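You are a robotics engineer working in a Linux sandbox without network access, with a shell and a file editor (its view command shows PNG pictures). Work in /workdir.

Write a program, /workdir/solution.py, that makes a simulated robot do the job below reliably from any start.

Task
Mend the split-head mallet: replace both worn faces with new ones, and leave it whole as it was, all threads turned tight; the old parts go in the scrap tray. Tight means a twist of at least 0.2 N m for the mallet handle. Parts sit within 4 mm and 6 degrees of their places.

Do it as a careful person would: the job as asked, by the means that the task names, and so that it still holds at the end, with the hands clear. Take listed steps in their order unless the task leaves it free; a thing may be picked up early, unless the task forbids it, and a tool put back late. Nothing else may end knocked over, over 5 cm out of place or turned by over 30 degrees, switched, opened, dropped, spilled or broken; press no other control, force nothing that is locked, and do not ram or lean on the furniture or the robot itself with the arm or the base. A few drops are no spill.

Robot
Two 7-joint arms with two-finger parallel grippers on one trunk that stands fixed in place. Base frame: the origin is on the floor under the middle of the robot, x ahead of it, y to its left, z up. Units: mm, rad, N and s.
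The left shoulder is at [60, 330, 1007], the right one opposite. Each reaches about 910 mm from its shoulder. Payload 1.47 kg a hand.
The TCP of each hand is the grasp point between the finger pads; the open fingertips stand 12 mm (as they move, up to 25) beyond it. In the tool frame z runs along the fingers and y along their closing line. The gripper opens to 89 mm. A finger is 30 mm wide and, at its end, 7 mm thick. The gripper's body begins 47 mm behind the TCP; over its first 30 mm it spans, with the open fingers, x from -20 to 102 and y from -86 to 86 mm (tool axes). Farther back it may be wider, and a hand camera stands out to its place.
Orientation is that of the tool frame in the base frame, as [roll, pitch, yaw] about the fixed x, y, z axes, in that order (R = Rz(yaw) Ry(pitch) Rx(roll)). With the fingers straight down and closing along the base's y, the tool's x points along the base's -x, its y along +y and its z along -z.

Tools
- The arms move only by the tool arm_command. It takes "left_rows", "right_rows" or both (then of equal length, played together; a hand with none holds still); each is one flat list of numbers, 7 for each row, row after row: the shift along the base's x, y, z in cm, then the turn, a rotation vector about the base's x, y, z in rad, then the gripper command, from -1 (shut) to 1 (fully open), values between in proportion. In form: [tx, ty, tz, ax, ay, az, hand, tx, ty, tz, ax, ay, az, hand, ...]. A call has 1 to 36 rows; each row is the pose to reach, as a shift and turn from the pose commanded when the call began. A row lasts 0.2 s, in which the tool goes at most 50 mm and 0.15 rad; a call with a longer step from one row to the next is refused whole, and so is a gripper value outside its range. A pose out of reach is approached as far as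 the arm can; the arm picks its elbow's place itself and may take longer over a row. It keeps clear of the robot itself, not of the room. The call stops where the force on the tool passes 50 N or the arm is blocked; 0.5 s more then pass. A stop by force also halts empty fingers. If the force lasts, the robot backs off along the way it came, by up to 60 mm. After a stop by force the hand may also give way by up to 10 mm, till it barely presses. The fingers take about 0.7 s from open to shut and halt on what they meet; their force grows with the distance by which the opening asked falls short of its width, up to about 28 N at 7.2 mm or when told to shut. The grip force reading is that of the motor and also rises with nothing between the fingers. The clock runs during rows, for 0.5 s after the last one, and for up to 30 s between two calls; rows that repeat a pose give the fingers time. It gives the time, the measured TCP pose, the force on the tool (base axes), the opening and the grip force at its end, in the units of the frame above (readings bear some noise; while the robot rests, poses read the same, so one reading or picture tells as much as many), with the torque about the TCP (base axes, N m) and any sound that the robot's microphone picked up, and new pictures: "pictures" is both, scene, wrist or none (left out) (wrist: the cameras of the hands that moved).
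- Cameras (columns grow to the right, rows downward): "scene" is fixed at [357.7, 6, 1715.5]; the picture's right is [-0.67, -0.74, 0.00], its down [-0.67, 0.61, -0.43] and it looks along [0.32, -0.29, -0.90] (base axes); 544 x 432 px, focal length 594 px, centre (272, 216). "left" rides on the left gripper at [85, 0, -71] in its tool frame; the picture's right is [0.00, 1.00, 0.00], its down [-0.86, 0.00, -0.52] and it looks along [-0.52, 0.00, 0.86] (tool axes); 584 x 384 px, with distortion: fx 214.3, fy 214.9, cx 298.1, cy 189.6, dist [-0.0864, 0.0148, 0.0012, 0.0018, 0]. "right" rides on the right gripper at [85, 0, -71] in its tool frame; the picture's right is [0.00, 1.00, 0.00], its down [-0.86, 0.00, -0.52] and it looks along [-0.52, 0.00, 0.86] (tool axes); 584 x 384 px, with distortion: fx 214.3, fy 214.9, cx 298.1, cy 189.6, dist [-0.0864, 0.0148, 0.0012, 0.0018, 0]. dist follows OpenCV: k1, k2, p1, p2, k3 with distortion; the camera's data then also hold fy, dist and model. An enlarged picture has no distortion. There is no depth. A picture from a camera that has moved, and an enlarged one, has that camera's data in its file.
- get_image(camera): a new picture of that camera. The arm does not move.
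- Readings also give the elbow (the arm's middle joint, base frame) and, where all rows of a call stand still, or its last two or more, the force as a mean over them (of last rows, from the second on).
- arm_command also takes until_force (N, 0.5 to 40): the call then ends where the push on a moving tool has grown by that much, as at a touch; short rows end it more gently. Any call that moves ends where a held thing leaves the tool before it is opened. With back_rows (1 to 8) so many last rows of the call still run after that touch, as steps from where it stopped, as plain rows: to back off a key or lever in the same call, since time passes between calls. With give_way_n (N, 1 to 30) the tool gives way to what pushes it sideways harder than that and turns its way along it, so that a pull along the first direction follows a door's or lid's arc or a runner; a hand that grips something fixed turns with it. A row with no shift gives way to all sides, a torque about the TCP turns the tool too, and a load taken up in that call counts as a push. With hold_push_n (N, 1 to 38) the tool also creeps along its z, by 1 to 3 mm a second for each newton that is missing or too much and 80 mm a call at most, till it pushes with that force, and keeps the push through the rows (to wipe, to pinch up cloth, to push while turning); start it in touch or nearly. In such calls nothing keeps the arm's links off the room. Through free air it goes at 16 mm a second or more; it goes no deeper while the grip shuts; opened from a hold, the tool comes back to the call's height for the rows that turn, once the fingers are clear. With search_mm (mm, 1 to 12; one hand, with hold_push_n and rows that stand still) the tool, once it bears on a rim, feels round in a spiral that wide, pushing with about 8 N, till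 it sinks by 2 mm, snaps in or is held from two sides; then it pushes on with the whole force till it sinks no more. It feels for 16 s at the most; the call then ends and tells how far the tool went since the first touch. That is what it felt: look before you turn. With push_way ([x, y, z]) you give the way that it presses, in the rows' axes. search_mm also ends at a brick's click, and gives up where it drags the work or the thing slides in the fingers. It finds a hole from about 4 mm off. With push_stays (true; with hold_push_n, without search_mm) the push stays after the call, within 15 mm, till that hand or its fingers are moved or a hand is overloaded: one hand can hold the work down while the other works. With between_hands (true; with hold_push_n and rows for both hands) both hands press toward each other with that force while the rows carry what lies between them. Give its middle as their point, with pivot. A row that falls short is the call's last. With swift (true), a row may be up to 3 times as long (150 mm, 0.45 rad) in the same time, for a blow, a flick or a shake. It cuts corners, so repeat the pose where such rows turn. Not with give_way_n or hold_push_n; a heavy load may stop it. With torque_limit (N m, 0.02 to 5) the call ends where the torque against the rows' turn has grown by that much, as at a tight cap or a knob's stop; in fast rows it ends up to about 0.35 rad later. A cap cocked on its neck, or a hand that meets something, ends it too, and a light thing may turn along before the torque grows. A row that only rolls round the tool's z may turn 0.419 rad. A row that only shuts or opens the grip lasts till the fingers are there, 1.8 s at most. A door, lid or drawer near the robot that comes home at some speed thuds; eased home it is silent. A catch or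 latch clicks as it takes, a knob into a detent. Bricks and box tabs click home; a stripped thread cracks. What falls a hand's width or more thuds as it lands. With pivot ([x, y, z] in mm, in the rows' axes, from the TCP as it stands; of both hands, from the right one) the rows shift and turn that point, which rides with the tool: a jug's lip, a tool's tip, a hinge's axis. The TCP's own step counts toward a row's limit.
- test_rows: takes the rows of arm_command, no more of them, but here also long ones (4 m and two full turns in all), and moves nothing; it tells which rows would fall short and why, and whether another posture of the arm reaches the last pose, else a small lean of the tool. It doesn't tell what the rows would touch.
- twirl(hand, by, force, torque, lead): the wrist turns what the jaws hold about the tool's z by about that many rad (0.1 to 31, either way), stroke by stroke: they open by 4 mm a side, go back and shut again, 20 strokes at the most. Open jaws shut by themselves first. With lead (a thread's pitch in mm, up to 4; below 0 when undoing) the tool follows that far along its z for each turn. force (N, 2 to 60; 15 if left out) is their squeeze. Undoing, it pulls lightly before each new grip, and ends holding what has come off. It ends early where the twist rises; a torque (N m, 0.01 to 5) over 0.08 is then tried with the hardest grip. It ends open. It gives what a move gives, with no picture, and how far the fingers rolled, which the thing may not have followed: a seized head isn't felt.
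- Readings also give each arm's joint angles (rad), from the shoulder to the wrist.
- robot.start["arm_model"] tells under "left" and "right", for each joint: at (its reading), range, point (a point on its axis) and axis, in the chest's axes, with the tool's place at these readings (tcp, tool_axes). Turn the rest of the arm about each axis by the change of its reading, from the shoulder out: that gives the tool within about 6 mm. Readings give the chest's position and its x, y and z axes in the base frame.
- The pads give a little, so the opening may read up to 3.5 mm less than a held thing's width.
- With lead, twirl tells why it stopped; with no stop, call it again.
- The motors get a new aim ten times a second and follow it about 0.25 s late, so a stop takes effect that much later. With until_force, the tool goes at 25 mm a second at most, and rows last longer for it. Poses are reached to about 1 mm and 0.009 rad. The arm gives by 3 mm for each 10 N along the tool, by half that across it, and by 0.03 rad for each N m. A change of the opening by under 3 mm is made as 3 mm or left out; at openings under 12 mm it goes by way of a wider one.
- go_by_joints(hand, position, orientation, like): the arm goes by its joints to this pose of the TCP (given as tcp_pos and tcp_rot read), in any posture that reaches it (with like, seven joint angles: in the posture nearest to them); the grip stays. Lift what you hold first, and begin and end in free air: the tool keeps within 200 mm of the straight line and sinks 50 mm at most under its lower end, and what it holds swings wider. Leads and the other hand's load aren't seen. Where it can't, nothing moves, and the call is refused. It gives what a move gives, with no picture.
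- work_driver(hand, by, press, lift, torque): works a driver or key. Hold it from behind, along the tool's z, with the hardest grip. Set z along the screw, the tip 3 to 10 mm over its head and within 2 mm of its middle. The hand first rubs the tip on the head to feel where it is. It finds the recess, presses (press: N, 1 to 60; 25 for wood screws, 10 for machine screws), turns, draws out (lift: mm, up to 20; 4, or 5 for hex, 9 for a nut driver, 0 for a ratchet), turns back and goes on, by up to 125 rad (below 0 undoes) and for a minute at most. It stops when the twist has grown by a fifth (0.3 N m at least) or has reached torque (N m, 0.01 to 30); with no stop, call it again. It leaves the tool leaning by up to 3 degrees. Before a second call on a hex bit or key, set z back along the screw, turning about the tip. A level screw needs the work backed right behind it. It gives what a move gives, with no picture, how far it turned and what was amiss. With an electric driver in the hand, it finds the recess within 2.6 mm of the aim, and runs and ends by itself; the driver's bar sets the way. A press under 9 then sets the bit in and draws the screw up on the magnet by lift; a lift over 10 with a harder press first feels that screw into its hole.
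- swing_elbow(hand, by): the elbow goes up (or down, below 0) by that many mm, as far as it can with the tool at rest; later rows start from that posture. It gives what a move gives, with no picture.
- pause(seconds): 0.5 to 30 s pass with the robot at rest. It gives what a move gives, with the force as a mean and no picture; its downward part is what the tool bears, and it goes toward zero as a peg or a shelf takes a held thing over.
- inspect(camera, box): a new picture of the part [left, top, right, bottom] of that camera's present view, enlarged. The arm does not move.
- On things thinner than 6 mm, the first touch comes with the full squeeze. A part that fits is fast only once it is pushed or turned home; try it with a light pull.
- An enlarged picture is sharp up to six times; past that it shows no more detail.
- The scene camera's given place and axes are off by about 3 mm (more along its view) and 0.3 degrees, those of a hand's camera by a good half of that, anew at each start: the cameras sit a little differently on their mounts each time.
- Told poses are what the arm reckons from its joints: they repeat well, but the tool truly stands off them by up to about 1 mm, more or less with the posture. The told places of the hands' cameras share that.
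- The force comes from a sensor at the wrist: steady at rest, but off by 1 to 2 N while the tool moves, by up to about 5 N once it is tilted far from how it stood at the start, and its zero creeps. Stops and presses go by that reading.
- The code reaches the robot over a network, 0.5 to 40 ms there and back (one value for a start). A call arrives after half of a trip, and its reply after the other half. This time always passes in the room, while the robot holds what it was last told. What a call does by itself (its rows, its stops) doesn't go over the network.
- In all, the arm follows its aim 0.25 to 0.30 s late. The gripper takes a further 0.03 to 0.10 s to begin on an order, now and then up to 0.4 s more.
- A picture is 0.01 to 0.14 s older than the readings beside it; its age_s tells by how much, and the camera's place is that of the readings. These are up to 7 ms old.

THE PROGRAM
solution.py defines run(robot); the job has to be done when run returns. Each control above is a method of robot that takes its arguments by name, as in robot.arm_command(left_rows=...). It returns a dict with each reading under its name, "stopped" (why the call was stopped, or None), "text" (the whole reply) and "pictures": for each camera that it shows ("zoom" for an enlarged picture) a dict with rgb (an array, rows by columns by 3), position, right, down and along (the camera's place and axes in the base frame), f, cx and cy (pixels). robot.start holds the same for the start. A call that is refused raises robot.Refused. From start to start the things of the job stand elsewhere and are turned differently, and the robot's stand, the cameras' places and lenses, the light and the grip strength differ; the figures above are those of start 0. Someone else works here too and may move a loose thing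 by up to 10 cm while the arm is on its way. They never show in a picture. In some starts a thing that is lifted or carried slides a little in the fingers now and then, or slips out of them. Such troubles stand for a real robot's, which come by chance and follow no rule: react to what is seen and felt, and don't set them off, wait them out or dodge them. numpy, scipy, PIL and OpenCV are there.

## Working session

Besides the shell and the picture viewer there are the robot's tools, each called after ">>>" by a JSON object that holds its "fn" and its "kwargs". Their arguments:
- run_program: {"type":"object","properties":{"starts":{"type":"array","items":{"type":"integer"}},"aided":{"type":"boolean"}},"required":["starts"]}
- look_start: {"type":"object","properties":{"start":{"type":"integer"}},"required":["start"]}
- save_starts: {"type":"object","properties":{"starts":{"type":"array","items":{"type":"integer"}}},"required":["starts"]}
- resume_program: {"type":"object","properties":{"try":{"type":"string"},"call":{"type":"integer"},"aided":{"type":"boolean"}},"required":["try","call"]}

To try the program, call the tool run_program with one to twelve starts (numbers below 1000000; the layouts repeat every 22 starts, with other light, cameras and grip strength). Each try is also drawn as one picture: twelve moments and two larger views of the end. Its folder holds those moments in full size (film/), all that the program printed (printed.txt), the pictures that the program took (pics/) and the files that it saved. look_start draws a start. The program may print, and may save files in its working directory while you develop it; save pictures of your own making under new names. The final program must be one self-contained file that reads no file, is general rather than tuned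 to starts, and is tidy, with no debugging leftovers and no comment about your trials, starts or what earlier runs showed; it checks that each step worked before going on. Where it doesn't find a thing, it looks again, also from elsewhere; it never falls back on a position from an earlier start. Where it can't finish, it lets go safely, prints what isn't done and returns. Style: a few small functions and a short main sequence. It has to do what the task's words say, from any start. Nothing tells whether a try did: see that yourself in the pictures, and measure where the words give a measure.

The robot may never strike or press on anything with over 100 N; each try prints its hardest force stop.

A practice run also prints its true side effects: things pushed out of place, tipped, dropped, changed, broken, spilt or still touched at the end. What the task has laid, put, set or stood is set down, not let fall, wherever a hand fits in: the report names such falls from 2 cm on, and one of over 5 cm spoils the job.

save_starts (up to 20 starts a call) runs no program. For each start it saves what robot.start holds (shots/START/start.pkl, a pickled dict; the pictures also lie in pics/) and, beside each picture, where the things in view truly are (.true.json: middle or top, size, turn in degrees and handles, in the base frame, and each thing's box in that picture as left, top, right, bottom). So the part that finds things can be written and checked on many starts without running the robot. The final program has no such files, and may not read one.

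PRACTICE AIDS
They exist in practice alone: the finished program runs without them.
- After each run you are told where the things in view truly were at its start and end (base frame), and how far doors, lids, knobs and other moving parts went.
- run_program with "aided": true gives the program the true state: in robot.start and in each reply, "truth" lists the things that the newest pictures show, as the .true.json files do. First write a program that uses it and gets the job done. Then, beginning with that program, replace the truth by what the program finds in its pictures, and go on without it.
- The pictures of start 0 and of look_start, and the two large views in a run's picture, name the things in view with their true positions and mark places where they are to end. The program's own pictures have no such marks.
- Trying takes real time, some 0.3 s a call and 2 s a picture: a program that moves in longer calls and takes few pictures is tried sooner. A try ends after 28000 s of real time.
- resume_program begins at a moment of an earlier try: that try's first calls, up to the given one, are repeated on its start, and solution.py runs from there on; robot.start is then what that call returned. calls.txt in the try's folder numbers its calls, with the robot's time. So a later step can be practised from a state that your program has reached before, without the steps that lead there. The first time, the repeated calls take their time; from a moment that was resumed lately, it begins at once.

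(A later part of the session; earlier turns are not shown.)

```bash
cd /workdir && wc -l src/*.py && cat src/core.py
```

```text
  205 src/core.py
  112 src/core_old.py
  155 src/data.py
   40 src/dev.py
   27 src/drop.py
   11 src/exp1.py
    6 src/exp2.py
  555 src/steps.py
  237 src/vision.py
   11 src/x1.py
   56 src/x2.py
   33 src/x3.py
   10 src/x4.py
    5 src/x5.py
   32 src/x6.py
   11 src/x7.py
 1506 total
"""Mend the split-head mallet: handle off, jaw off, worn faces out, new faces in, jaw on, handle on.

The right hand does the work and the looking; the left hand holds the handle meanwhile.
Lengths are in mm and angles in degrees, except for joint angles and the robot's own calls.
"""
from collections import namedtuple
from contextlib import suppress

import cv2
import numpy as np
from scipy.optimize import least_squares
from scipy.spatial.transform import Rotation

UP = np.array([0.0, 0.0, 1.0])
SHOULDER = np.array([60.0, -330.0, 1007.0])
WORKSPACE = np.array([690.0, -220.0, 740.0])
WRIST = 250.0
WRIST_HIGH = [0.1, 0, 0, 2.0, 0, 0.5, 0]
WRIST_DOWN = [0, 0.1, 0, 2.0, 0, 0.7, 0]
WRIST_OVER = [0.6, 0.6, -0.8, 2.2, 2.5, 0.6, -2.2]
WRIST_UNDER = [0, 0.5, 0, 2.2, 0, -0.8, 0]
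WRIST_LEFT = [0.3, 0.4, 0, 1.9, 0, -0.5, 0]

# The mallet in its holder: x across the head, y along it, z up from the bench.
SCREWS = np.array([(x, y, 13.2) for x in (-34.22, 34.22) for y in (-52.14, 52.14)])
AXIS, BOSS_TOP, THREAD_START, STUD_TOP, HANDLE_GRIP = 36.0, 69.0, 76.0, 82.0, 243.0
FACE_LENGTH, FACE_END, PITCH, FERRULE = 34.0, 52.0, 1.75, 34.7
FACE_WIDTH, JAW_LENGTH, JAW_WIDTH, BOSS_WIDTH, KNOB_WIDTH, SHAFT_WIDTH = 37.5, 76.0, 41.0, 28.0, 27.0, 24.0

# Where the jaw waits and the handle is stood (x), and how high the hand travels and carries the handle.
PARK, STAND, HOVER, CARRY = -76.0, -72.0, 140.0, 265.0

# The twist (N m) that is aimed at, and the least that counts.
TIGHT, TIGHT_ENOUGH = 0.42, 0.27

# Stud, crown, plate and the cradle's posts as boxes: x, y, half length, half width, top.
FIXTURES = [(0, 0, 6, 6, STUD_TOP), (0, 0, 43, 45, 37), (0, 0, 42, 60, 12), (-123, 49, 23, 6, 37), (-123, -49, 23, 6, 37)]

# Colours are logarithms, less those of the bench: lightness, red over green, green over blue.
TINT = np.array([(1 / 3, 1 / 3, 1 / 3), (1, -1, 0), (0, 1, -1)]).T
Kind = namedtuple("Kind", "name colour size", defaults=[None])
JAW = Kind("jaw", lambda light, red, yellow: (red < -0.21) & (yellow < -0.25), (42, 76))
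TRAY = Kind("scrap tray", lambda light, red, yellow: red > 0.17, (99, 130))
NEW = Kind("new face", lambda light, red, yellow: yellow - red + light / 4 > 0.11)
WORN = Kind("worn face", lambda light, red, yellow: np.clip(
    np.minimum(2.2 - abs(yellow + 0.13) / 0.05, 2.3 - abs(red + 0.015) / 0.03), 0, 1))
WOOD = Kind("bench", lambda light, red, yellow: np.hypot(red, yellow) < 0.06)
SEATED = Kind("seated face", lambda light, red, yellow: yellow - red > 0.015)
WALL = Kind("wall", lambda light, red, yellow: yellow < -0.12)
BRIGHT = Kind("bright part", lambda light, red, yellow: light)
HOLE = Kind("hole", lambda light, red, yellow: -light)
STUD = Kind("stud", lambda light, red, yellow: light + (2 * red + yellow) / 3)
BRASS = Kind("ferrule", lambda light, red, yellow: light / 2 + (5 * red + 7 * yellow) / 6)


class Failed(Exception):
    """A step did not work."""


def vec(*values):
    return np.array(values, float)


def turn(axis, degrees):
    return Rotation.from_rotvec(np.radians(degrees) * np.asarray(axis, float)).as_matrix()


def heading(azimuth):
    return turn(UP, azimuth)[:, 0]


def azimuth_of(v):
    return np.degrees(np.arctan2(v[1], v[0]))


def level(v):
    return v * (1, 1, 0)


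def aim(azimuth, tilt=0.0):
    """Fingers down with the camera towards azimuth, then tilted up that way."""
    return turn(UP, azimuth) @ turn((0, 1, 0), -tilt) @ np.diag([1.0, -1.0, -1.0])


def reach(opening):
    """How far the fingertips stand beyond the TCP at this opening."""
    return np.sqrt(55.0 ** 2 - (opening / 2 - 9.0) ** 2) - 30.0


def hull(pos, rot, opening):
    """Points on the outside of the hand in this pose."""
    half = opening / 2
    layers = ((reach(opening), -15, 15, half + 7), (0, -15, 15, half + 15), (-25, -15, 15, half + 30),
              (-47, -20, 20, half + 40), (-62, -30, 102, 30), (-77, -30, 30, 64), (-120, -40, 40, 50))
    return pos + np.array([(x, y, z) for z, *xs, side in layers for x in xs for y in np.linspace(-side, side, 9)]) @ rot.T


def end_grip(end, out, side, slant, past=4.0):
    """The pose that holds a face by its outer 12 mm, coming from side at slant to its axis."""
    s, c = np.sin(np.radians(slant)), np.cos(np.radians(slant))
    z, x = -c * out - s * side, s * out - c * side
    return end - 12 * out - past * side - reach(FACE_WIDTH) * z + 15 * x, np.column_stack([x, np.cross(z, x), z])


def leans():
    """Ways to lean a grip from above: not at all, back from the leaflet, away from the wall."""
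    return np.eye(3), turn((0, 1, 0), -20), turn((1, 0, 0), -22), turn((-0.7, -0.7, 0), 30), turn((1, 0, 0), -36)


class Arm:
    """One arm, moved to absolute poses; each reply is checked for a lost load."""

    def __init__(self, robot, hand):
        self.robot, self.hand, self.grip, self.load = robot, hand, 1.0, None
        self.read(robot.start)

    def read(self, reply, goal=None):
        self.stopped = reply["stopped"] or ""
        self.pos = vec(*reply[self.hand + "_tcp_pos"])
        self.rot = Rotation.from_euler("xyz", reply[self.hand + "_tcp_rot"]).as_matrix()
        self.opening = reply[self.hand + "_opening"]
        self.force = vec(*reply[self.hand + "_wrist_force"])
        self.twist = reply[self.hand + "_moment"][2]
        self.elbow = vec(*reply[self.hand + "_elbow"])
        self.roll = reply[self.hand + "_joint angles"][6]
        self.goal, self.goal_rot = goal if goal and not self.stopped and self.near(*goal) else (self.pos, self.rot)
        if self.load and self.opening < self.load:
            self.load = None
            raise Failed(f"the {self.hand} hand has lost its part")

    def near(self, pos, rot):
        return np.linalg.norm(self.pos - pos) < 4 and Rotation.from_matrix(self.rot @ rot.T).magnitude() < 0.04

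    def rest(self):
        self.read(self.robot.pause(seconds=0.5), (self.goal, self.goal_rot))

    def glide(self, shift, spin=(0, 0, 0), step=35.0, **options):
        """Shift the tool and spin it by a rotation vector, in even rows."""
        shift, spin = vec(*shift), vec(*spin)
        count = int(min(36, 1 + max(np.linalg.norm(shift) / step, np.linalg.norm(spin) / 0.13)))
        rows = [float(v) for k in np.arange(1, count + 1) / count
                for v in (*(k * shift / 10), *(k * spin), self.grip)]
        reply = self.robot.arm_command(**{self.hand + "_rows": rows}, **options)
        self.read(reply, (self.goal + shift, Rotation.from_rotvec(spin).as_matrix() @ self.goal_rot))

    def move(self, pos=None, rot=None, step=35.0):
        pos = self.goal if pos is None else pos
        rot = self.goal_rot if rot is None else rot
        for _ in range(2):
            self.glide(pos - self.goal, Rotation.from_matrix(rot @ self.goal_rot.T).as_rotvec(), step)
            if self.near(pos, rot):
                return
            if self.stopped:
                break
        raise Failed(f"the {self.hand} arm did not get to {pos.round()} {self.stopped}")

    def by_joints(self, pos, rot, like):
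        angles = Rotation.from_matrix(rot).as_euler("xyz").tolist()
        try:
            self.read(self.robot.go_by_joints(hand=self.hand, position=pos.tolist(), orientation=angles, like=like))
        except self.robot.Refused as refusal:
            raise Failed(f"the {self.hand} arm cannot get to {pos.round()}: {refusal}")
        if not self.near(pos, rot):
            self.move(pos, rot)

    def way_round(self, azimuth):
        """The turn about the vertical (rad) to this azimuth that the wrist has room for."""
        angle = np.radians((azimuth - azimuth_of(self.goal_rot[:, 0]) + 180) % 360 - 180)
        return min(angle + vec(-2, 0, 2) * np.pi, key=lambda a: abs(self.roll - a))

    def swing(self, azimuth):
        angle = self.way_round(azimuth)
        parts = 1 + int(abs(angle) / 4.5)
        for _ in range(parts):
            self.glide((0, 0, 0), UP * angle / parts)

    def touch(self, shift, force, step):
        """Creep along shift; tell whether something stops the tool, twice at the same place."""
        end, last = self.goal + shift, None
        for _ in range(6):
            self.glide(end - self.goal, step=step, until_force=force)
            if not self.stopped or last is not None and np.linalg.norm(self.pos - last) < 0.8:
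                break
            last = self.pos
        return bool(self.stopped)

    def open(self, opening):
        self.grip, self.load = opening / 44.5 - 1, None
        self.glide((0, 0, 0))

    def grasp(self, width, slack=4):
        self.grip, self.load = -1.0, None
        self.glide((0, 0, 0))
        if abs(self.opening - width) > slack:
            self.open(min(self.opening + 12, 89))
            raise Failed(f"the {self.hand} hand has not gripped its part")
        self.load = width - slack - 1

    def twirl(self, **options):
        """Twirl what is between the fingers; tell how far they rolled (rad)."""
        self.load = None
        reply = self.robot.twirl(hand=self.hand, force=30, **options)
        self.read(reply)
        self.grip = -1.0 if "held" in self.stopped else self.opening / 44.5 - 1
        return abs(reply["fingers rolled"])
```

```bash
cd /workdir && cat src/vision.py
```

```text
def plane(centre, half, azimuth, scale):
    """The points of a level rectangle, scale to the mm."""
    x, y = np.meshgrid(*[np.arange(-round(h * scale), round(h * scale) + 1) / scale for h in half])
    return centre + np.dstack([x, y, 0 * x]) @ turn(UP, azimuth).T


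class View:
    """A picture and its camera, corrected by the error (shift, turn) of the camera's mount."""

    def __init__(self, picture, error=np.zeros(6), wood=np.zeros(3)):
        self.picture, self.wood = picture, wood
        told = np.array([picture[key] for key in ("right", "down", "along")])
        self.origin = picture["position"] + error[:3] @ told
        self.axes = Rotation.from_rotvec(error[3:6]).as_matrix().T @ told

    def project(self, points):
        lens = self.picture
        x, y, depth = np.moveaxis((points - self.origin) @ self.axes.T, -1, 0)
        x, y = np.array([x, y]) / np.maximum(depth, 1.0)
        k1, k2, p1, p2, k3 = lens.get("dist", np.zeros(5))
        r2 = x * x + y * y
        gain = 1 + r2 * (k1 + r2 * (k2 + r2 * k3)) + 2 * (p1 * y + p2 * x)
        return np.stack([lens["f"] * (x * gain + p2 * r2) + lens["cx"],
                         lens.get("fy", lens["f"]) * (y * gain + p1 * r2) + lens["cy"]], -1)

    def shows(self, point):
        pixel, size = self.project(point), vec(*self.picture["rgb"].shape[1::-1])
        return np.all(abs(pixel - size / 2) < size / 2 - 18)

    def tints(self, centre, half, azimuth=0, scale=1):
        """The colours of a level rectangle round centre, at scale pixels to the mm."""
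        grid = plane(centre, half, azimuth, scale)
        shrink = self.picture["f"] / np.linalg.norm(self.origin - centre) / scale
        rgb = cv2.GaussianBlur(np.float32(self.picture["rgb"]), (0, 0), 0.45 * shrink)
        pixels = np.float32(np.clip(self.project(grid), -9, 999))
        flat = cv2.remap(rgb, pixels, None, cv2.INTER_LINEAR, borderMode=cv2.BORDER_REPLICATE)
        return np.moveaxis(cv2.GaussianBlur(np.log(flat + 4), (0, 0), 1) @ TINT - self.wood, -1, 0)

    def mask(self, kind, centre, half, azimuth=0, scale=1):
        """How much each spot of a level rectangle has the colour of this kind of thing."""
        light, red, yellow = self.tints(centre, half, azimuth, scale)
        wooden = WOOD.colour(light, red, yellow)
        return np.float32(kind.colour(light - (np.median(light[wooden]) if wooden.any() else 0), red, yellow))

    def share(self, kind, centre, half, azimuth=0):
        return self.mask(kind, centre, half, azimuth).mean()

    def distance(self, kind, start, azimuth, half_width):
        """How far from start a strip towards azimuth first has this kind's colour."""
        strip = self.mask(kind, start + 250 * heading(azimuth), (250, half_width), azimuth)
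        return np.argmax(np.r_[strip.mean(axis=0) > 0.7, True])

    def patches(self, kind, centre, half):
        """Middle and azimuth of each patch on the bench with this kind's colour and size."""
        mask, wooden = (self.mask(k, centre, (half, half)) for k in (kind, WOOD))
        mask = cv2.morphologyEx(np.uint8(mask), cv2.MORPH_OPEN, np.ones((3, 3)))
        mask = cv2.morphologyEx(mask, cv2.MORPH_CLOSE, np.ones((9, 9)))
        found = []
        for contour in cv2.findContours(mask, cv2.RETR_EXTERNAL, cv2.CHAIN_APPROX_SIMPLE)[0]:
            (x, y), sides, angle = cv2.minAreaRect(contour)
            around = cv2.getRectSubPix(wooden, (int(max(sides)) + 70,) * 2, (x, y))
            if np.abs(np.sort(sides) - kind.size).max() < 13 and around.mean() > 0.15:
                found.append((centre + (x - half, y - half, 0), angle + 90 * (sides[1] > sides[0])))
        return sorted(found, key=lambda patch: np.linalg.norm(patch[0] - centre))

    def blobs(self, kind, centre, half, least):
        """Middles of face-sized blobs of this kind's colour, the clearest first."""
        r = np.hypot(*np.mgrid[-26:27, -26:27])
        core, rim = r < 17, abs(r - 23) < 3
        score = cv2.filter2D(self.mask(kind, centre, half), -1, core / core.sum() - 0.7 * rim / rim.sum())
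        while score.max() > least:
            x, y = cv2.minMaxLoc(score)[3]
            cv2.circle(score, (x, y), 32, 0, -1)
            yield centre + (x - half[0], y - half[1], 0)

    def outline(self, kind, guess, radius, search, facing=None, square=None, scale=5):
        """Middle and score (up to 1) of a level disc that has more of this kind's colour than its surround.

        With square, it is a square turned to that azimuth; with facing, only that side counts.
        """
        area = guess, [search + radius + 3] * 2, square or 0, scale
        grid = plane(*area)
        gy, gx = np.gradient(cv2.GaussianBlur(self.mask(kind, *area), (0, 0), 1.1) * scale)
        steep, size = np.hypot(gx, gy) + 0.05, round(radius * scale) + 6
        r = np.linalg.norm(np.mgrid[-size:size + 1, -size:size + 1], 2 if square is None else 12, axis=0)
        ny, nx = np.gradient(r)
        ring = np.exp(-0.5 * (r - radius * scale) ** 2)
        if facing is not None:
            ring *= nx * facing[0] + ny * facing[1] > 0.25
        score = -(cv2.filter2D(gx / steep, -1, ring * nx) + cv2.filter2D(gy / steep, -1, ring * ny)) / ring.sum()
        score[np.linalg.norm(grid - guess, axis=2) > search] = 0
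        near = np.linalg.norm(grid - grid.reshape(-1, 3)[score.argmax()], axis=2) < 1.5
        weight = near * (np.maximum(score - 0.93 * score.max(), 0) + 1e-9)
        return np.tensordot(weight, grid, 2) / weight.sum(), score.max()

    def face(self, kind, guess):
        """Middle, score and azimuth of the axis (None if it stands) of a face seen from above."""
        fits = [(*self.outline(kind, guess, 18.8 if a is not None else 20.2, 16, square=a, scale=2), a)
                for a in (None, *range(0, 90, 5))]
        middle, score, azimuth = max(fits, key=lambda fit: fit[1])
        if azimuth is not None:
            across, along = np.std(np.gradient(self.tints(middle, (13, 13), azimuth)[0]), axis=(1, 2))
            azimuth += 90 * (along > across)
        return middle, score, azimuth


class Site:
    """What the arm's camera has learnt: the bench's colour, the places of things and its own error."""

    def __init__(self, arm):
        self.arm, self.wood, self.wall, self.tray, self.parked = arm, np.zeros(3), -np.inf, None, False
        self.camera = View(arm.robot.start["pictures"][arm.hand])
        self.camera.origin = (self.camera.origin - arm.pos) @ arm.rot
        self.camera.axes = self.camera.axes @ arm.rot
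        self.assume(WORKSPACE, 0)

    def assume(self, origin, azimuth):
        self.sightings, self.error, self.origin, self.azimuth = [], np.zeros(6), origin, azimuth

    def at(self, *offset):
        return self.origin + turn(UP, self.azimuth) @ offset

    def local(self, points):
        return (points - self.origin) @ turn(UP, self.azimuth)

    def above(self, point, height=HOVER):
        return level(point) + (self.origin[2] + height) * UP

    def aim(self, azimuth, tilt=0.0):
        return aim(self.azimuth + azimuth, tilt)

    def look(self, centre=None, radius=None):
        """A picture from where the hand is; with a centre, enlarged round it."""
        arm = self.arm
        arm.rest()
        if centre is None:
            return View(arm.robot.get_image(camera=arm.hand)["pictures"][arm.hand], self.error, self.wood)
        cross = centre + radius * np.array([(0, 0, 0), (1, 0, 0), (0, 1, 0), (-1, 0, 0), (0, -1, 0)])
        pixels = self.camera.project((cross - arm.pos) @ arm.rot)
        size = vec(*self.camera.picture["rgb"].shape[1::-1])
        half = size * np.clip(np.abs(pixels - pixels[0]).max() / size[1], 1 / 12, 0.49)
        middle = np.clip(pixels[0], half, size - half)
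        box = [int(v) for v in (*(middle - half), *(middle + half))]
        return View(arm.robot.inspect(camera=arm.hand, box=box)["pictures"]["zoom"], self.error, self.wood)

    def ready(self):
        """Bring the arm into its usual posture above the bench."""
        try:
            self.arm.by_joints(self.at(-95, -130, 200), aim(0, 10), WRIST_DOWN)
        except Failed:
            self.arm.by_joints(self.at(-40, -130, 330), aim(0, 35), WRIST_DOWN)

    def travel(self, pos, rot):
        """Go to a pose above the work; a wide turn of the hand is made where the arm has room."""
        arm, azimuth = self.arm, azimuth_of(rot[:, 0])
        if self.local(arm.elbow)[1] < self.wall + 140:
            NOTE('elbow', self.local(arm.elbow)[1] - self.wall)
            self.ready()
        if abs(arm.way_round(azimuth)) > 2:
            arm.move(self.at(-70, 0, 160), aim(azimuth_of(arm.rot[:, 0])))
            arm.swing(azimuth)
        arm.move(pos, rot)

    def look_down(self, spot, radius):
        """An enlarged picture from as nearly above a spot as the arm has room for."""
        x, y, _ = self.local(spot)
        rot = aim(azimuth_of(spot - SHOULDER), 15)
        self.travel(self.at(min(x, 50), np.clip(y, self.wall + 150, 240), 235) - rot @ self.camera.origin, rot)
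        return self.look(spot, radius)

    def lookout(self, y):
        """A wide picture of the bench."""
        self.travel(self.at(-115, y, 270), self.aim(0, 25))
        return self.look()

    def survey(self):
        """Measure where the side wall is, and the edge and foot of the leaning leaflet."""
        view = self.lookout(-150)
        self.wall = -100 - view.distance(WALL, self.at(-40, -100, 0), self.azimuth - 90, 80)
        self.edge = self.wall + 25 + view.distance(WALL, self.at(112, self.wall + 25, 30), self.azimuth + 90, 6)
        self.foot = 60 + view.distance(WALL, self.at(60, self.edge + 15, 0), self.azimuth, 8)

    def room(self, points, others=None):
        """How far points stay from the wall and the leaflet; with other faces, from all things too."""
        x, y, z = self.local(points).T
        gaps = [y - self.wall, np.maximum(self.foot + 0.3 * z - x, self.edge - y)]
        if others is not None:
            boxes = [(*self.local(other)[:2], 18, 18, 36) for other in others]
            if self.tray is not None:
                boxes.append((*self.local(self.tray)[:2], 55, 55, 26))
            for bx, by, length, width, top in boxes + FIXTURES:
                gaps.append(np.max([abs(x - bx) - length, abs(y - by) - width, z - top], axis=0))
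        return np.min(gaps)

    def wrist_room(self, pos, rot):
        return self.local(pos - WRIST * rot[:, 2])[1] - self.wall

    def grip_room(self, pos, rot, opening, others=()):
        """The least room that a grip from above leaves: round the hand, at the wall, in reach and in the wrist."""
        slew = rot[:, 0] @ heading(azimuth_of(pos - SHOULDER))
        return min(self.room(hull(pos, rot, opening), others), self.wrist_room(pos, rot) - 135,
                   715 - np.linalg.norm(pos - WRIST * rot[:, 2] - SHOULDER), 200 * (slew + 0.7))

    def roomiest(self, grips, others=()):
        """The first of these grips (pos, rot, opening, ...) with room enough, or else the one with most."""
        grip = max(grips, key=lambda grip: min(self.grip_room(*grip[:3], others), 4))
        NOTE('room', self.grip_room(*grip[:3], others), azimuth_of(grip[1][:, 0]), grip[1][:, 2], *grip[2:])
        if self.grip_room(*grip[:3], others) < -10:
            raise Failed("there is no room for the hand")
        return grip

    def sight(self, view, search=4):
        """Refit to the holder's screws in this view; give how far off they still seem in it."""
        seen = []
        for screw in SCREWS:
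            spot, score = view.outline(BRIGHT, self.at(*screw), 3.5, search)
            if score > 0.62 and view.shows(spot):
                seen.append((view.picture, screw, view.axes @ (spot - view.origin)))
        self.sightings += seen
        prior = np.r_[np.zeros(6), self.origin, self.azimuth]
        spread = np.r_[[1.8] * 3, [0.0025] * 3, 10, 10, 10, 5]

        def misses(fit, sightings):
            for picture, screw, ray in sightings:
                camera, spot = View(picture, fit), fit[6:9] + turn(UP, fit[9]) @ screw
                ray = ray @ camera.axes
                yield camera.origin + ray * (spot[2] - camera.origin[2]) / ray[2] - spot

        def cost(x):
            return np.r_[np.ravel(list(misses(prior + x * spread, self.sightings))) / 0.3, x]

        fit = prior + spread * least_squares(cost, np.zeros(10), loss="soft_l1", f_scale=2, max_nfev=30).x
        self.error, self.origin, self.azimuth = fit[:6], fit[6:9], fit[9]
        view.__init__(view.picture, self.error, self.wood)
        return np.mean(list(misses(fit, seen)) or [np.zeros(3)], axis=0)
```

```bash
cd /workdir && cat src/steps.py
```

```text
def find_mallet(site):
    """Find the mallet's head by its colour, and make sure of it by the holder's screws."""
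    for side in (0, 130, -130, 60):
        with suppress(Failed):
            site.arm.by_joints(WORKSPACE + (-110, side - 30, 350), aim(0, 30), WRIST_HIGH)
        site.wood = np.zeros(3)
        view = site.look()
        site.wood = view.wood = np.median(view.tints(WORKSPACE, (110, 220)), axis=(1, 2))
        for middle, azimuth in view.patches(JAW, WORKSPACE + 48 * UP, 350):
            site.assume(middle - 48 * UP, azimuth % 180 - 90)
            site.sight(site.look(site.at(0, 0, 10), 80), search=11)
            NOTE('mallet', site.origin, site.azimuth, len(site.sightings))
            if len(site.sightings) > 1:
                return
    raise Failed("the mallet is not to be seen")


def find(site, kind, guess):
    """The loose jaw or the tray from right above: the view, its middle and its length's azimuth."""
    def spots():
        if guess is not None:
            yield guess
        for y in (60, -150, 150, 0):
            yield from (middle for middle, _ in site.lookout(y).patches(kind, site.at(0, 0, 24), 420))

    for spot in spots():
        if np.linalg.norm(level(spot - site.origin)) > 30:
            view = site.look_down(spot, 130)
            for middle, azimuth in view.patches(kind, spot, 130):
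                if np.linalg.norm(middle - spot) < 25:
                    return view, middle, azimuth
    raise Failed(f"the {kind.name} is not to be seen")


def faces_in(site, view, kind, least):
    """What looks like a face of this kind on the bench in a wide view."""
    return [spot for spot in view.blobs(kind, site.at(0, 0, 26), (185, 350), least) if site.room(spot) > 8]


def find_stud(site):
    """The tip of the crown's stud; a crown that has rolled in the holder is set straight first."""
    arm = site.arm
    for _ in range(3):
        view = site.look_down(site.at(0, 0, 25), 60)
        drift = site.sight(view)
        tip, score = view.outline(STUD, site.at(0, 0, STUD_TOP - 1), 5.8, 16)
        off = level(tip - drift - site.origin)
        NOTE('stud', off, score, 'drift', drift, 'M', site.origin, site.azimuth)
        if score > 0.4 and np.linalg.norm(off) < 1.6:
            return site.origin + off, view
        for azimuth in (-90, 0):
            site.travel(site.at(0, 0, 130), site.aim(azimuth))
            arm.open(60)
            arm.move(site.at(0, 0, BOSS_TOP + 2 + reach(12)), step=15)
            arm.grasp(12, slack=89)
            arm.open(40)
            arm.move(site.at(0, 0, 130), step=15)
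    raise Failed("the crown does not lie straight in the holder")


def shows_metal(site, view, side):
    """Whether the jaw or the bare crown shows where a face's inner half belongs."""
    return view.share(JAW, site.at(0, 27 * side, 30), (8, 6), site.azimuth) > 0.6


def pluck(site, point, pos, rot, opening, width, slack=4):
    """Feel down to a grip and lift the part; give where this point of it is in the tool's axes."""
    arm = site.arm
    arm.open(opening)
    site.travel(site.above(pos), rot)
    arm.move(pos + 40 * UP, step=20)
    if arm.touch(-40 * UP, 4, 2.5):
        arm.move(arm.pos + 4 * UP)
    held = (point - arm.pos) @ arm.rot
    arm.grasp(width, slack)
    arm.move(site.above(arm.goal), step=10)
    return held


def set_down(site, pos, rot, margin):
    """Feel down with the held part till it rests at about this pose, and let go."""
    arm = site.arm
    site.travel(site.above(pos), rot)
    arm.move(pos + margin * UP, step=15)
    if not arm.touch(-(margin + 10) * UP, 3, 1.5):
        raise Failed("the part did not come to rest")
    NOTE('down', arm.pos - pos)
    arm.open(arm.opening + 10)
    arm.move(site.above(arm.goal))


def free_spot(site):
    """The freest part of the bench beside the holder."""
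    view = site.lookout(-130)
    spots = [site.at(x, y, 0) for x in (-70, -110, -30) for y in (-160, -200, -120)]
    return max(spots, key=lambda spot: view.share(WOOD, spot, (50, 50)))


def put_aside(site, azimuth=0, tilt=0):
    set_down(site, free_spot(site) + 30 * UP, site.aim(azimuth, tilt), 40)


def unscrew_handle(site):
    arm = site.arm
    arm.move(site.at(-90, -90, 300), site.aim(-90))
    arm.move(site.at(0, -70, HANDLE_GRIP))
    site.sight(site.look(site.at(0, 0, 10), 70))
    arm.move(site.at(0, 0, HANDLE_GRIP), step=15)
    for azimuth in (-90, 0, 90, 180):
        arm.swing(site.azimuth + azimuth)
        site.sight(site.look(site.at(0, 0, 10), 70))
    NOTE('M', site.origin, site.azimuth, site.error, len(site.sightings))
    arm.move(site.at(0, 0, HANDLE_GRIP), site.aim(180))
    arm.open(40)
    remaining = 2 * np.pi * (THREAD_START - BOSS_TOP) / PITCH + 1.5
    for _ in range(6):
        remaining -= arm.twirl(by=-max(remaining, 3), lead=-PITCH)
        if remaining < 0.5 or arm.stopped:
            down = arm.goal
            arm.grasp(KNOB_WIDTH)
            arm.glide(site.at(0, 0, HANDLE_GRIP + 25) - down, step=4)
            arm.rest()
            NOTE('off?', remaining, arm.force)
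            if arm.force[2] > -4.5:
                return
            arm.move(down, step=4)
            arm.open(40)
    raise Failed("the handle has not come off")


def meeting(site):
    """Where the right hand holds the handle's knob, and the left its shaft, as it changes hands."""
    knob = site.at(-100, 20, CARRY)
    return knob, aim(50), knob - 120 * UP, aim(-40, 85)


def left_rest():
    return WORKSPACE + (-170, 470, 260), aim(-30, 75)


def make_way(left):
    left.move(WORKSPACE + (-270, 480, 360), aim(-90))
    left.by_joints(*left_rest(), WRIST_LEFT)


def hand_over(site, left):
    right = site.arm
    knob, knob_rot, shaft, shaft_rot = meeting(site)
    right.move(knob, step=15)
    right.swing(50)
    right.move(knob, knob_rot)
    left.open(60)
    left.move(shaft - 90 * shaft_rot[:, 2], shaft_rot)
    left.move(shaft, step=15)
    left.grasp(SHAFT_WIDTH)
    right.open(45)
    right.move(knob + 75 * UP)
    left.move(site.at(-125, 440, 143), aim(-15, 75))


def take_back(site, left):
    right = site.arm
    knob, knob_rot, shaft, shaft_rot = meeting(site)
    site.travel(knob + 75 * UP, knob_rot)
    right.open(75)
    left.move(shaft, shaft_rot)
    right.move(knob, step=15)
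    right.grasp(KNOB_WIDTH)
    left.open(60)
    left.move(shaft - 100 * shaft_rot[:, 2])
    left.move(*left_rest())


def shift_jaw(site, view, middle, azimuth, upright):
    """Move a toppled or hemmed-in jaw to a free place; held by its ends, it is rolled boss up on the way."""
    across = view.mask(JAW, middle, (38, 18), azimuth).mean(axis=1)
    to_boss = azimuth + (90 if across[:12].mean() > across[-12:].mean() else -90)
    ways = ((0, 89, JAW_LENGTH, -80, 0 if upright else 60), (180, 89, JAW_LENGTH, -80, 0),
            (90, 60, JAW_WIDTH, 0, 0), (-90, 60, JAW_WIDTH, 0, 0))
    *grip, width, azimuth, tilt = site.roomiest([(site.above(middle, 12) + 17 * lean @ UP, lean @ aim(to_boss + angle), *rest)
                                                 for lean in leans() for angle, *rest in ways])
    NOTE('roll', to_boss, across[:12].mean(), across[-12:].mean(), upright, width, tilt)
    pluck(site, middle, *grip, width, 12)
    put_aside(site, azimuth, tilt)


def boss_grip(boss, azimuth):
    return boss + (reach(BOSS_WIDTH) - 11) * UP, aim((azimuth + 135) % 180 - 135), 39


def take_loose_jaw(site):
    """Lift the jaw from the bench by its boss; give the boss in the tool's axes."""
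    for _ in range(5):
        view, middle, azimuth = find(site, JAW, site.at(PARK, 0, 24))
        close = site.look(middle, 45)
        boss, score = close.outline(HOLE, site.above(middle, BOSS_TOP - AXIS), 7, 10)
        upright = score + close.outline(BRIGHT, boss, BOSS_WIDTH / 2, 2)[1] > 1.05
        NOTE('jaw', site.local(middle), azimuth, site.local(boss), score, upright)
        if upright and site.grip_room(*boss_grip(boss, azimuth)) > 0:
            return pluck(site, boss, *boss_grip(boss, azimuth), BOSS_WIDTH)
        shift_jaw(site, view, middle, azimuth, upright)
    raise Failed("the jaw does not lie boss up")


def park_jaw(site):
    """Take the jaw from the stud, or from where it has fallen, and set it down in front of the holder."""
    stud, view = find_stud(site)
    if shows_metal(site, view, 1) and shows_metal(site, view, -1):
        pluck(site, stud, *boss_grip(stud + BOSS_TOP * UP, site.azimuth + 90), BOSS_WIDTH)
    else:
        take_loose_jaw(site)
    set_down(site, site.at(PARK, 0, 47), site.aim(-90), 15)
    site.parked = True


def take_from_crown(site, side):
    out = heading(site.azimuth + 90 * side)
    end = site.at(0, side * FACE_END, AXIS)
    return pluck(site, end - FACE_LENGTH / 2 * out, *end_grip(end, out, UP, 90, past=7), 52, 42, 12)


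def take_from_bench(site, middle, axis, others):
    """Grip a face round its middle from above, whether it stands (axis is None) or lies."""
    middle = middle + max(0, site.wall + 19 - site.local(middle)[1]) * heading(site.azimuth + 90)
    azimuths = np.arange(0, 360, 30) if axis is None else axis + np.arange(0, 360, 90)
    grips = [(middle + (reach(FACE_WIDTH) - 7) * lean @ UP, lean @ aim(azimuth), opening)
             for lean in leans() for opening in (60, 50) for azimuth in azimuths]
    return pluck(site, middle, *site.roomiest(grips, others), 42, 12)


def take_worn_face(site):
    """Take a worn face out of the crown, or else from where it has fallen."""
    _, view = find_stud(site)
    for side in (1, -1):
        if not shows_metal(site, view, side) and view.share(SEATED, site.at(0, 36 * side, 52), (12, 12)) < 0.5:
            return take_from_crown(site, side)
    for y, least in ((0, 0.53), (150, 0.53), (-150, 0.53), (0, 0.45)):
        view = site.lookout(y)
        spots = [spot for spot in faces_in(site, view, WORN, 0.35) if view.share(TRAY, spot, (45, 45)) < 0.3]
        fits = (site.look_down(spot, 50).face(WORN, site.above(spot, 19)) for spot in spots[:4])
        for middle, score, axis in fits:
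            NOTE('worn?', site.local(middle), score, axis)
            if score > least:
                return take_from_bench(site, middle, axis, faces_in(site, view, NEW, 0.55))
    raise Failed("a worn face is not to be seen")


def scrap_faces(site):
    """Lay worn faces in the tray till it holds two."""
    for _ in range(4):
        view, site.tray, azimuth = find(site, TRAY, site.tray)
        NOTE('in tray', 1 - view.share(TRAY, site.tray, (54, 39), azimuth))
        if view.share(TRAY, site.tray, (54, 39), azimuth) < 0.76:
            return
        held = take_worn_face(site)
        azimuth = (azimuth + 30) % 180 - 30
        spots = [site.tray + x * heading(azimuth) for x in (-34, 14)]
        first, second = (view.share(TRAY, spot, (16, 36), azimuth) for spot in spots)
        rot = turn(np.cross(heading(azimuth_of(site.tray - SHOULDER)), UP), 15) @ aim(azimuth)
        set_down(site, spots[int(second > first + 0.15)] - rot @ held, rot, 45)
    raise Failed("the worn faces are not both in the tray")


def take_standing(site, top, others):
    """Take a standing face by its upper end with the tilted hand; tell whether there was room for it."""
    arm, straight = site.arm, azimuth_of(top - SHOULDER)

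    def room(slew):
        pos, rot = end_grip(top, UP, -heading(straight + slew), 65)
        return min(site.room(hull(pos, rot, 48), others), site.wrist_room(pos, rot) - 105)

    slew = max([*range(-30, -7, 2), *range(6, 37, 2)], key=lambda slew: min(room(slew), 15) - abs(slew - 12) / 10)
    NOTE('approach', site.wall, site.edge, site.foot, slew, room(slew))
    if room(slew) < 1:
        return False
    side = -heading(straight + slew)
    pos, rot = end_grip(top, UP, side, 65)
    drawn_back = pos + 170 * UP - max(top[0] - 620, 0) * heading(straight)
    posture = WRIST_OVER if slew > 0 else WRIST_UNDER
    arm.open(48)
    arm.by_joints(drawn_back, rot, posture)
    arm.by_joints(pos + 130 * UP + 10 * side, rot, posture)
    for height in (45, 0):
        top, score = site.look(top, 40).outline(BRIGHT, top, 18.5, 12)
        NOTE('face', top, score)
        if score < 0.35:
            raise Failed("the new face is no longer where it was")
        pos, rot = end_grip(top, UP, side, 65)
        arm.move(pos + height * UP, step=20 if height else 10)
    arm.grasp(FACE_WIDTH, 2)
    arm.move(pos + 100 * UP, step=15)
    arm.move(drawn_back)
    return True


def take_new_face(site, done):
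    """Take the nearest new face by an end and give the grip's slant; one that is hemmed in is moved first."""
    for y in (-150, -150, 0, -190, 150, -150, -150):
        faces = [spot for spot in faces_in(site, site.lookout(y), NEW, 0.55)
                 if all(np.linalg.norm(spot - site.at(0, 45 * side, 26)) > 28 for side in done)]
        if not faces:
            continue
        spot, *others = sorted(faces, key=lambda face: face[0])
        top, score = site.look(spot, 45).outline(BRIGHT, site.above(spot, FACE_LENGTH), 18.5, 16)
        NOTE('new', site.local(spot), site.local(top), score, len(others))
        if score > 0.55 and take_standing(site, top, others):
            site.ready()
            return 65
        middle, score, axis = site.look_down(spot, 50).face(BRIGHT, site.above(spot, 19))
        NOTE('lying?', site.local(middle), score, axis)
        if axis is not None:
            for out in (heading(axis), -heading(axis)):
                grip = *end_grip(middle + FACE_LENGTH / 2 * out, out, UP, 90, past=7), 50
                if site.grip_room(*grip, others) > 0:
                    pluck(site, middle, *grip, FACE_WIDTH, 2)
                    return 90
        take_from_bench(site, middle, axis, others)
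        put_aside(site)
    raise Failed("a new face is not to be had")


def seat_face(site, side, slant):
    """Slide the held face against the end of its pocket, then lower it in."""
    arm = site.arm
    out = heading(site.azimuth + 90 * side)
    pos, rot = end_grip(site.at(0, side * FACE_END, AXIS), out, site.aim(0, 12) @ -UP, slant, 7 if slant == 90 else 4)
    site.travel(pos + 7 * out + 90 * UP, rot)
    arm.move(pos + 7 * out + 10 * UP, step=20)
    arm.touch(-13 * out, 1.0, 0.5)
    for force in (2, 4):
        arm.move(arm.pos + 0.5 * out)
        arm.touch((pos[2] - 6 - arm.pos[2]) * UP, force, 1)
        if arm.pos[2] < pos[2] + 4:
            break
    NOTE('seat', arm.pos - pos)
    arm.open(48)
    arm.move(arm.goal + 10 * out + 90 * UP, step=15)
    arm.move(site.at(-40, 0, 160), site.aim(90 * side))


def seated(site, view, side):
    middle, score, axis = view.face(BRIGHT, site.at(0, 37 * side, AXIS))
    x, y, _ = site.local(middle)
    NOTE('seated?', side, x, y, score, axis)
    return score > 0.6 and np.hypot(x, y - 37 * side) < 3.5 and abs((axis or 0) - site.azimuth - 90) < 9


def renew_faces(site):
    """Seat new faces till both pockets hold one; a face that lies askew is taken out again."""
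    for _ in range(8):
        _, view = find_stud(site)
        done = [side for side in (1, -1) if seated(site, view, side)]
        if len(done) == 2:
            return
        side = -1 if done == [1] else 1
        if shows_metal(site, view, side):
            seat_face(site, side, take_new_face(site, done))
        else:
            take_from_crown(site, side)
            put_aside(site)
    raise Failed("the new faces are not both seated")


def hops():
    """Places to try round a target, nearest first."""
    return [vec(0, 0, 0)] * 2 + [0.6 * np.sqrt(k) * heading(137.5 * k) for k in range(2, 26)]


def fit_jaw(site):
    """Feel the jaw down over the stud, and see that both faces have stayed in place under it."""
    arm = site.arm
    stud, _ = find_stud(site)
    site.parked = False
    seat = stud + BOSS_TOP * UP - site.aim(-90) @ (take_loose_jaw(site) * (1, 0, 1))
    arm.move(seat + 58 * UP, site.aim(-90))
    for hop in hops():
        arm.move(seat + hop + 51 * UP, step=10)
        arm.touch(-58 * UP, 3, 2)
        NOTE('jaw down', arm.pos - seat)
        if arm.pos[2] < seat[2] + 9:
            break
        arm.move(level(arm.goal) + (seat[2] + 51) * UP, step=10)
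    else:
        raise Failed("the jaw does not go over the stud")
    arm.open(45)
    arm.move(seat + 58 * UP, step=15)
    stud, view = find_stud(site)
    lightness = view.mask(BRIGHT, site.at(0, 0, 50), (10, 70), site.azimuth)
    for side in (1, -1):
        jaw, face, beyond = (lightness[67 + side * y:74 + side * y].mean() for y in (28, 45, 60))
        NOTE('ends', shows_metal(site, view, side), jaw, face, beyond)
        if not shows_metal(site, view, side) or face < max(jaw, beyond) + 0.12:
            raise Failed("the jaw does not lie on both faces")
    return stud


def recover(site):
    """Rise from a step that went wrong, and set down whatever the hand still holds."""
    site.arm.glide(max(0, site.origin[2] + 170 - site.arm.pos[2]) * UP, step=20)
    site.ready()
    if site.arm.load:
        put_aside(site)


def renew_head(site):
    """Open the head, change its faces and close it; after a mishap, go on from how things then lie."""
    for attempt in range(10):
        try:
            if attempt:
                recover(site)
            if not site.parked:
                park_jaw(site)
            scrap_faces(site)
            renew_faces(site)
            return fit_jaw(site)
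        except Failed as trouble:
            print(f"Mishap: {trouble}.")
            NOTE('RETRY', trouble)
    raise Failed("the head could not be put together")


def stand_handle(site, spot):
    """Feel down till the held handle stands on the bench at this spot; give the grip's height."""
    arm, azimuth = site.arm, azimuth_of(spot - SHOULDER) + 132
    arm.move(site.above(arm.goal, CARRY))
    arm.swing(azimuth)
    arm.move(site.above(spot, CARRY), aim(azimuth))
    arm.move(site.above(spot, 205))
    if not arm.touch(-45 * UP, 3, 2):
        raise Failed("the handle's end did not reach the bench")
    return arm.pos[2] - site.origin[2]


def set_on_stud(site, stud, spot):
    """Hang the handle plumb, and steer its ferrule by sight till it slips over the stud."""
    arm = site.arm
    length = stand_handle(site, spot)
    clear = (length + STUD_TOP + 4) * UP
    NOTE('length', length)
    arm.move(spot + clear)

    def ferrule():
        guess = arm.pos - (length - FERRULE) * UP
        view = site.look(guess - 25 * UP, 34)
        drift = site.sight(view)
        middle, score = view.outline(BRASS, guess, 12, 14, facing=arm.rot[:, 0])
        NOTE('ferrule', middle - arm.pos, score, drift, 'to stud', middle - drift - stud)
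        return middle, drift

    hang = ferrule()[0] - arm.pos
    arm.move(rot=Rotation.align_vectors([-UP], [hang])[0].as_matrix() @ arm.rot)
    arm.move(stud + clear, step=15)
    for hop in hops():
        middle, drift = ferrule()
        arm.move(level(arm.pos + stud + drift + hop - middle) + (site.origin[2] * UP + clear))
        arm.touch(-14 * UP, 3, 1.5)
        NOTE('nut at', arm.pos[2] - site.origin[2] - length)
        if arm.pos[2] - site.origin[2] - length < (STUD_TOP + THREAD_START) / 2:
            return
        arm.move(level(arm.goal) + site.origin[2] * UP + clear)
    raise Failed("the handle does not go onto the stud")


def start_thread(site, stud):
    """Turn the handle in one grip till it sinks; then open the fingers and centre them on the stud."""
    arm = site.arm
    for _ in range(3):
        before = arm.pos[2]
        arm.glide(-1.3 * UP, -4.6 * UP)
        arm.touch(-3 * UP, 3, 1)
        NOTE('sunk', before - arm.pos[2])
        if arm.pos[2] < before - 0.5:
            break
        arm.glide(1.5 * UP, 4.6 * UP)
        arm.touch(-5 * UP, 3, 1)
    arm.open(36)
    arm.move(level(stud) + arm.goal[2] * UP, aim(azimuth_of(arm.rot[:, 0])))


def wrench(arm):
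    """Turn the knob in the hardest grip till it is tight or the pads slip; give the greatest twist."""
    arm.swing(azimuth_of(arm.pos - SHOULDER) + 70)
    idle, most = arm.twist, 0
    arm.grasp(KNOB_WIDTH)
    for _ in range(10):
        arm.glide((0, 0, 0), -0.2 * UP)
        most = max(most, arm.twist - idle)
        NOTE('twist', arm.twist - idle)
        if most > TIGHT:
            break
    arm.open(40)
    return most


def tighten_handle(site):
    """Twirl the handle down and wrench it tight; the turns made tell that it is home and not jammed."""
    arm, rolled = site.arm, 0
    for _ in range(5):
        rolled += arm.twirl(by=31, lead=PITCH, torque=TIGHT)
        NOTE('tight', rolled, arm.stopped)
        if arm.stopped and wrench(arm) > TIGHT_ENOUGH and rolled > 15:
            return
    raise Failed("the handle is not home and tight")


def withdraw(site):
    arm = site.arm
    arm.open(89)
    arm.move(site.above(arm.pos, HANDLE_GRIP + 5), aim(azimuth_of(arm.rot[:, 0])))
    arm.swing(0)
    arm.move(site.at(-130, 0, 280), step=20)


def let_go(site, left):
    """Leave nothing in the hands: the handle goes loosely onto the stud, or else is stood on the bench."""
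    spot = site.at(STAND, 0, 0)
    with suppress(Failed, left.robot.Refused):
        if left.load:
            recover(site)
            spot = free_spot(site)
            take_back(site, left)
            set_on_stud(site, site.origin, spot)
            start_thread(site, site.origin)
    with suppress(Failed, left.robot.Refused):
        if site.arm.load:
            stand_handle(site, spot)
        withdraw(site)


def run(robot):
    right, left = Arm(robot, "right"), Arm(robot, "left")
    site = Site(right)
    to_do = ["taking the handle off", "renewing the faces and closing the head", "screwing the handle on tight"]
    try:
        make_way(left)
        find_mallet(site)
        unscrew_handle(site)
        hand_over(site, left)
        to_do.pop(0)
        site.survey()
        stud = renew_head(site)
        to_do.pop(0)
        take_back(site, left)
        set_on_stud(site, stud, site.at(STAND, 0, 0))
        start_thread(site, stud)
        tighten_handle(site)
        to_do[0] = "moving the hand clear"
        withdraw(site)
        NOTE(site.look() and 'END')
    except (Failed, robot.Refused) as trouble:
        print(f"Stopped, as {trouble}. Not done: {'; '.join(to_do)}.")
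        NOTE("FAILED", trouble)
        let_go(site, left)
```

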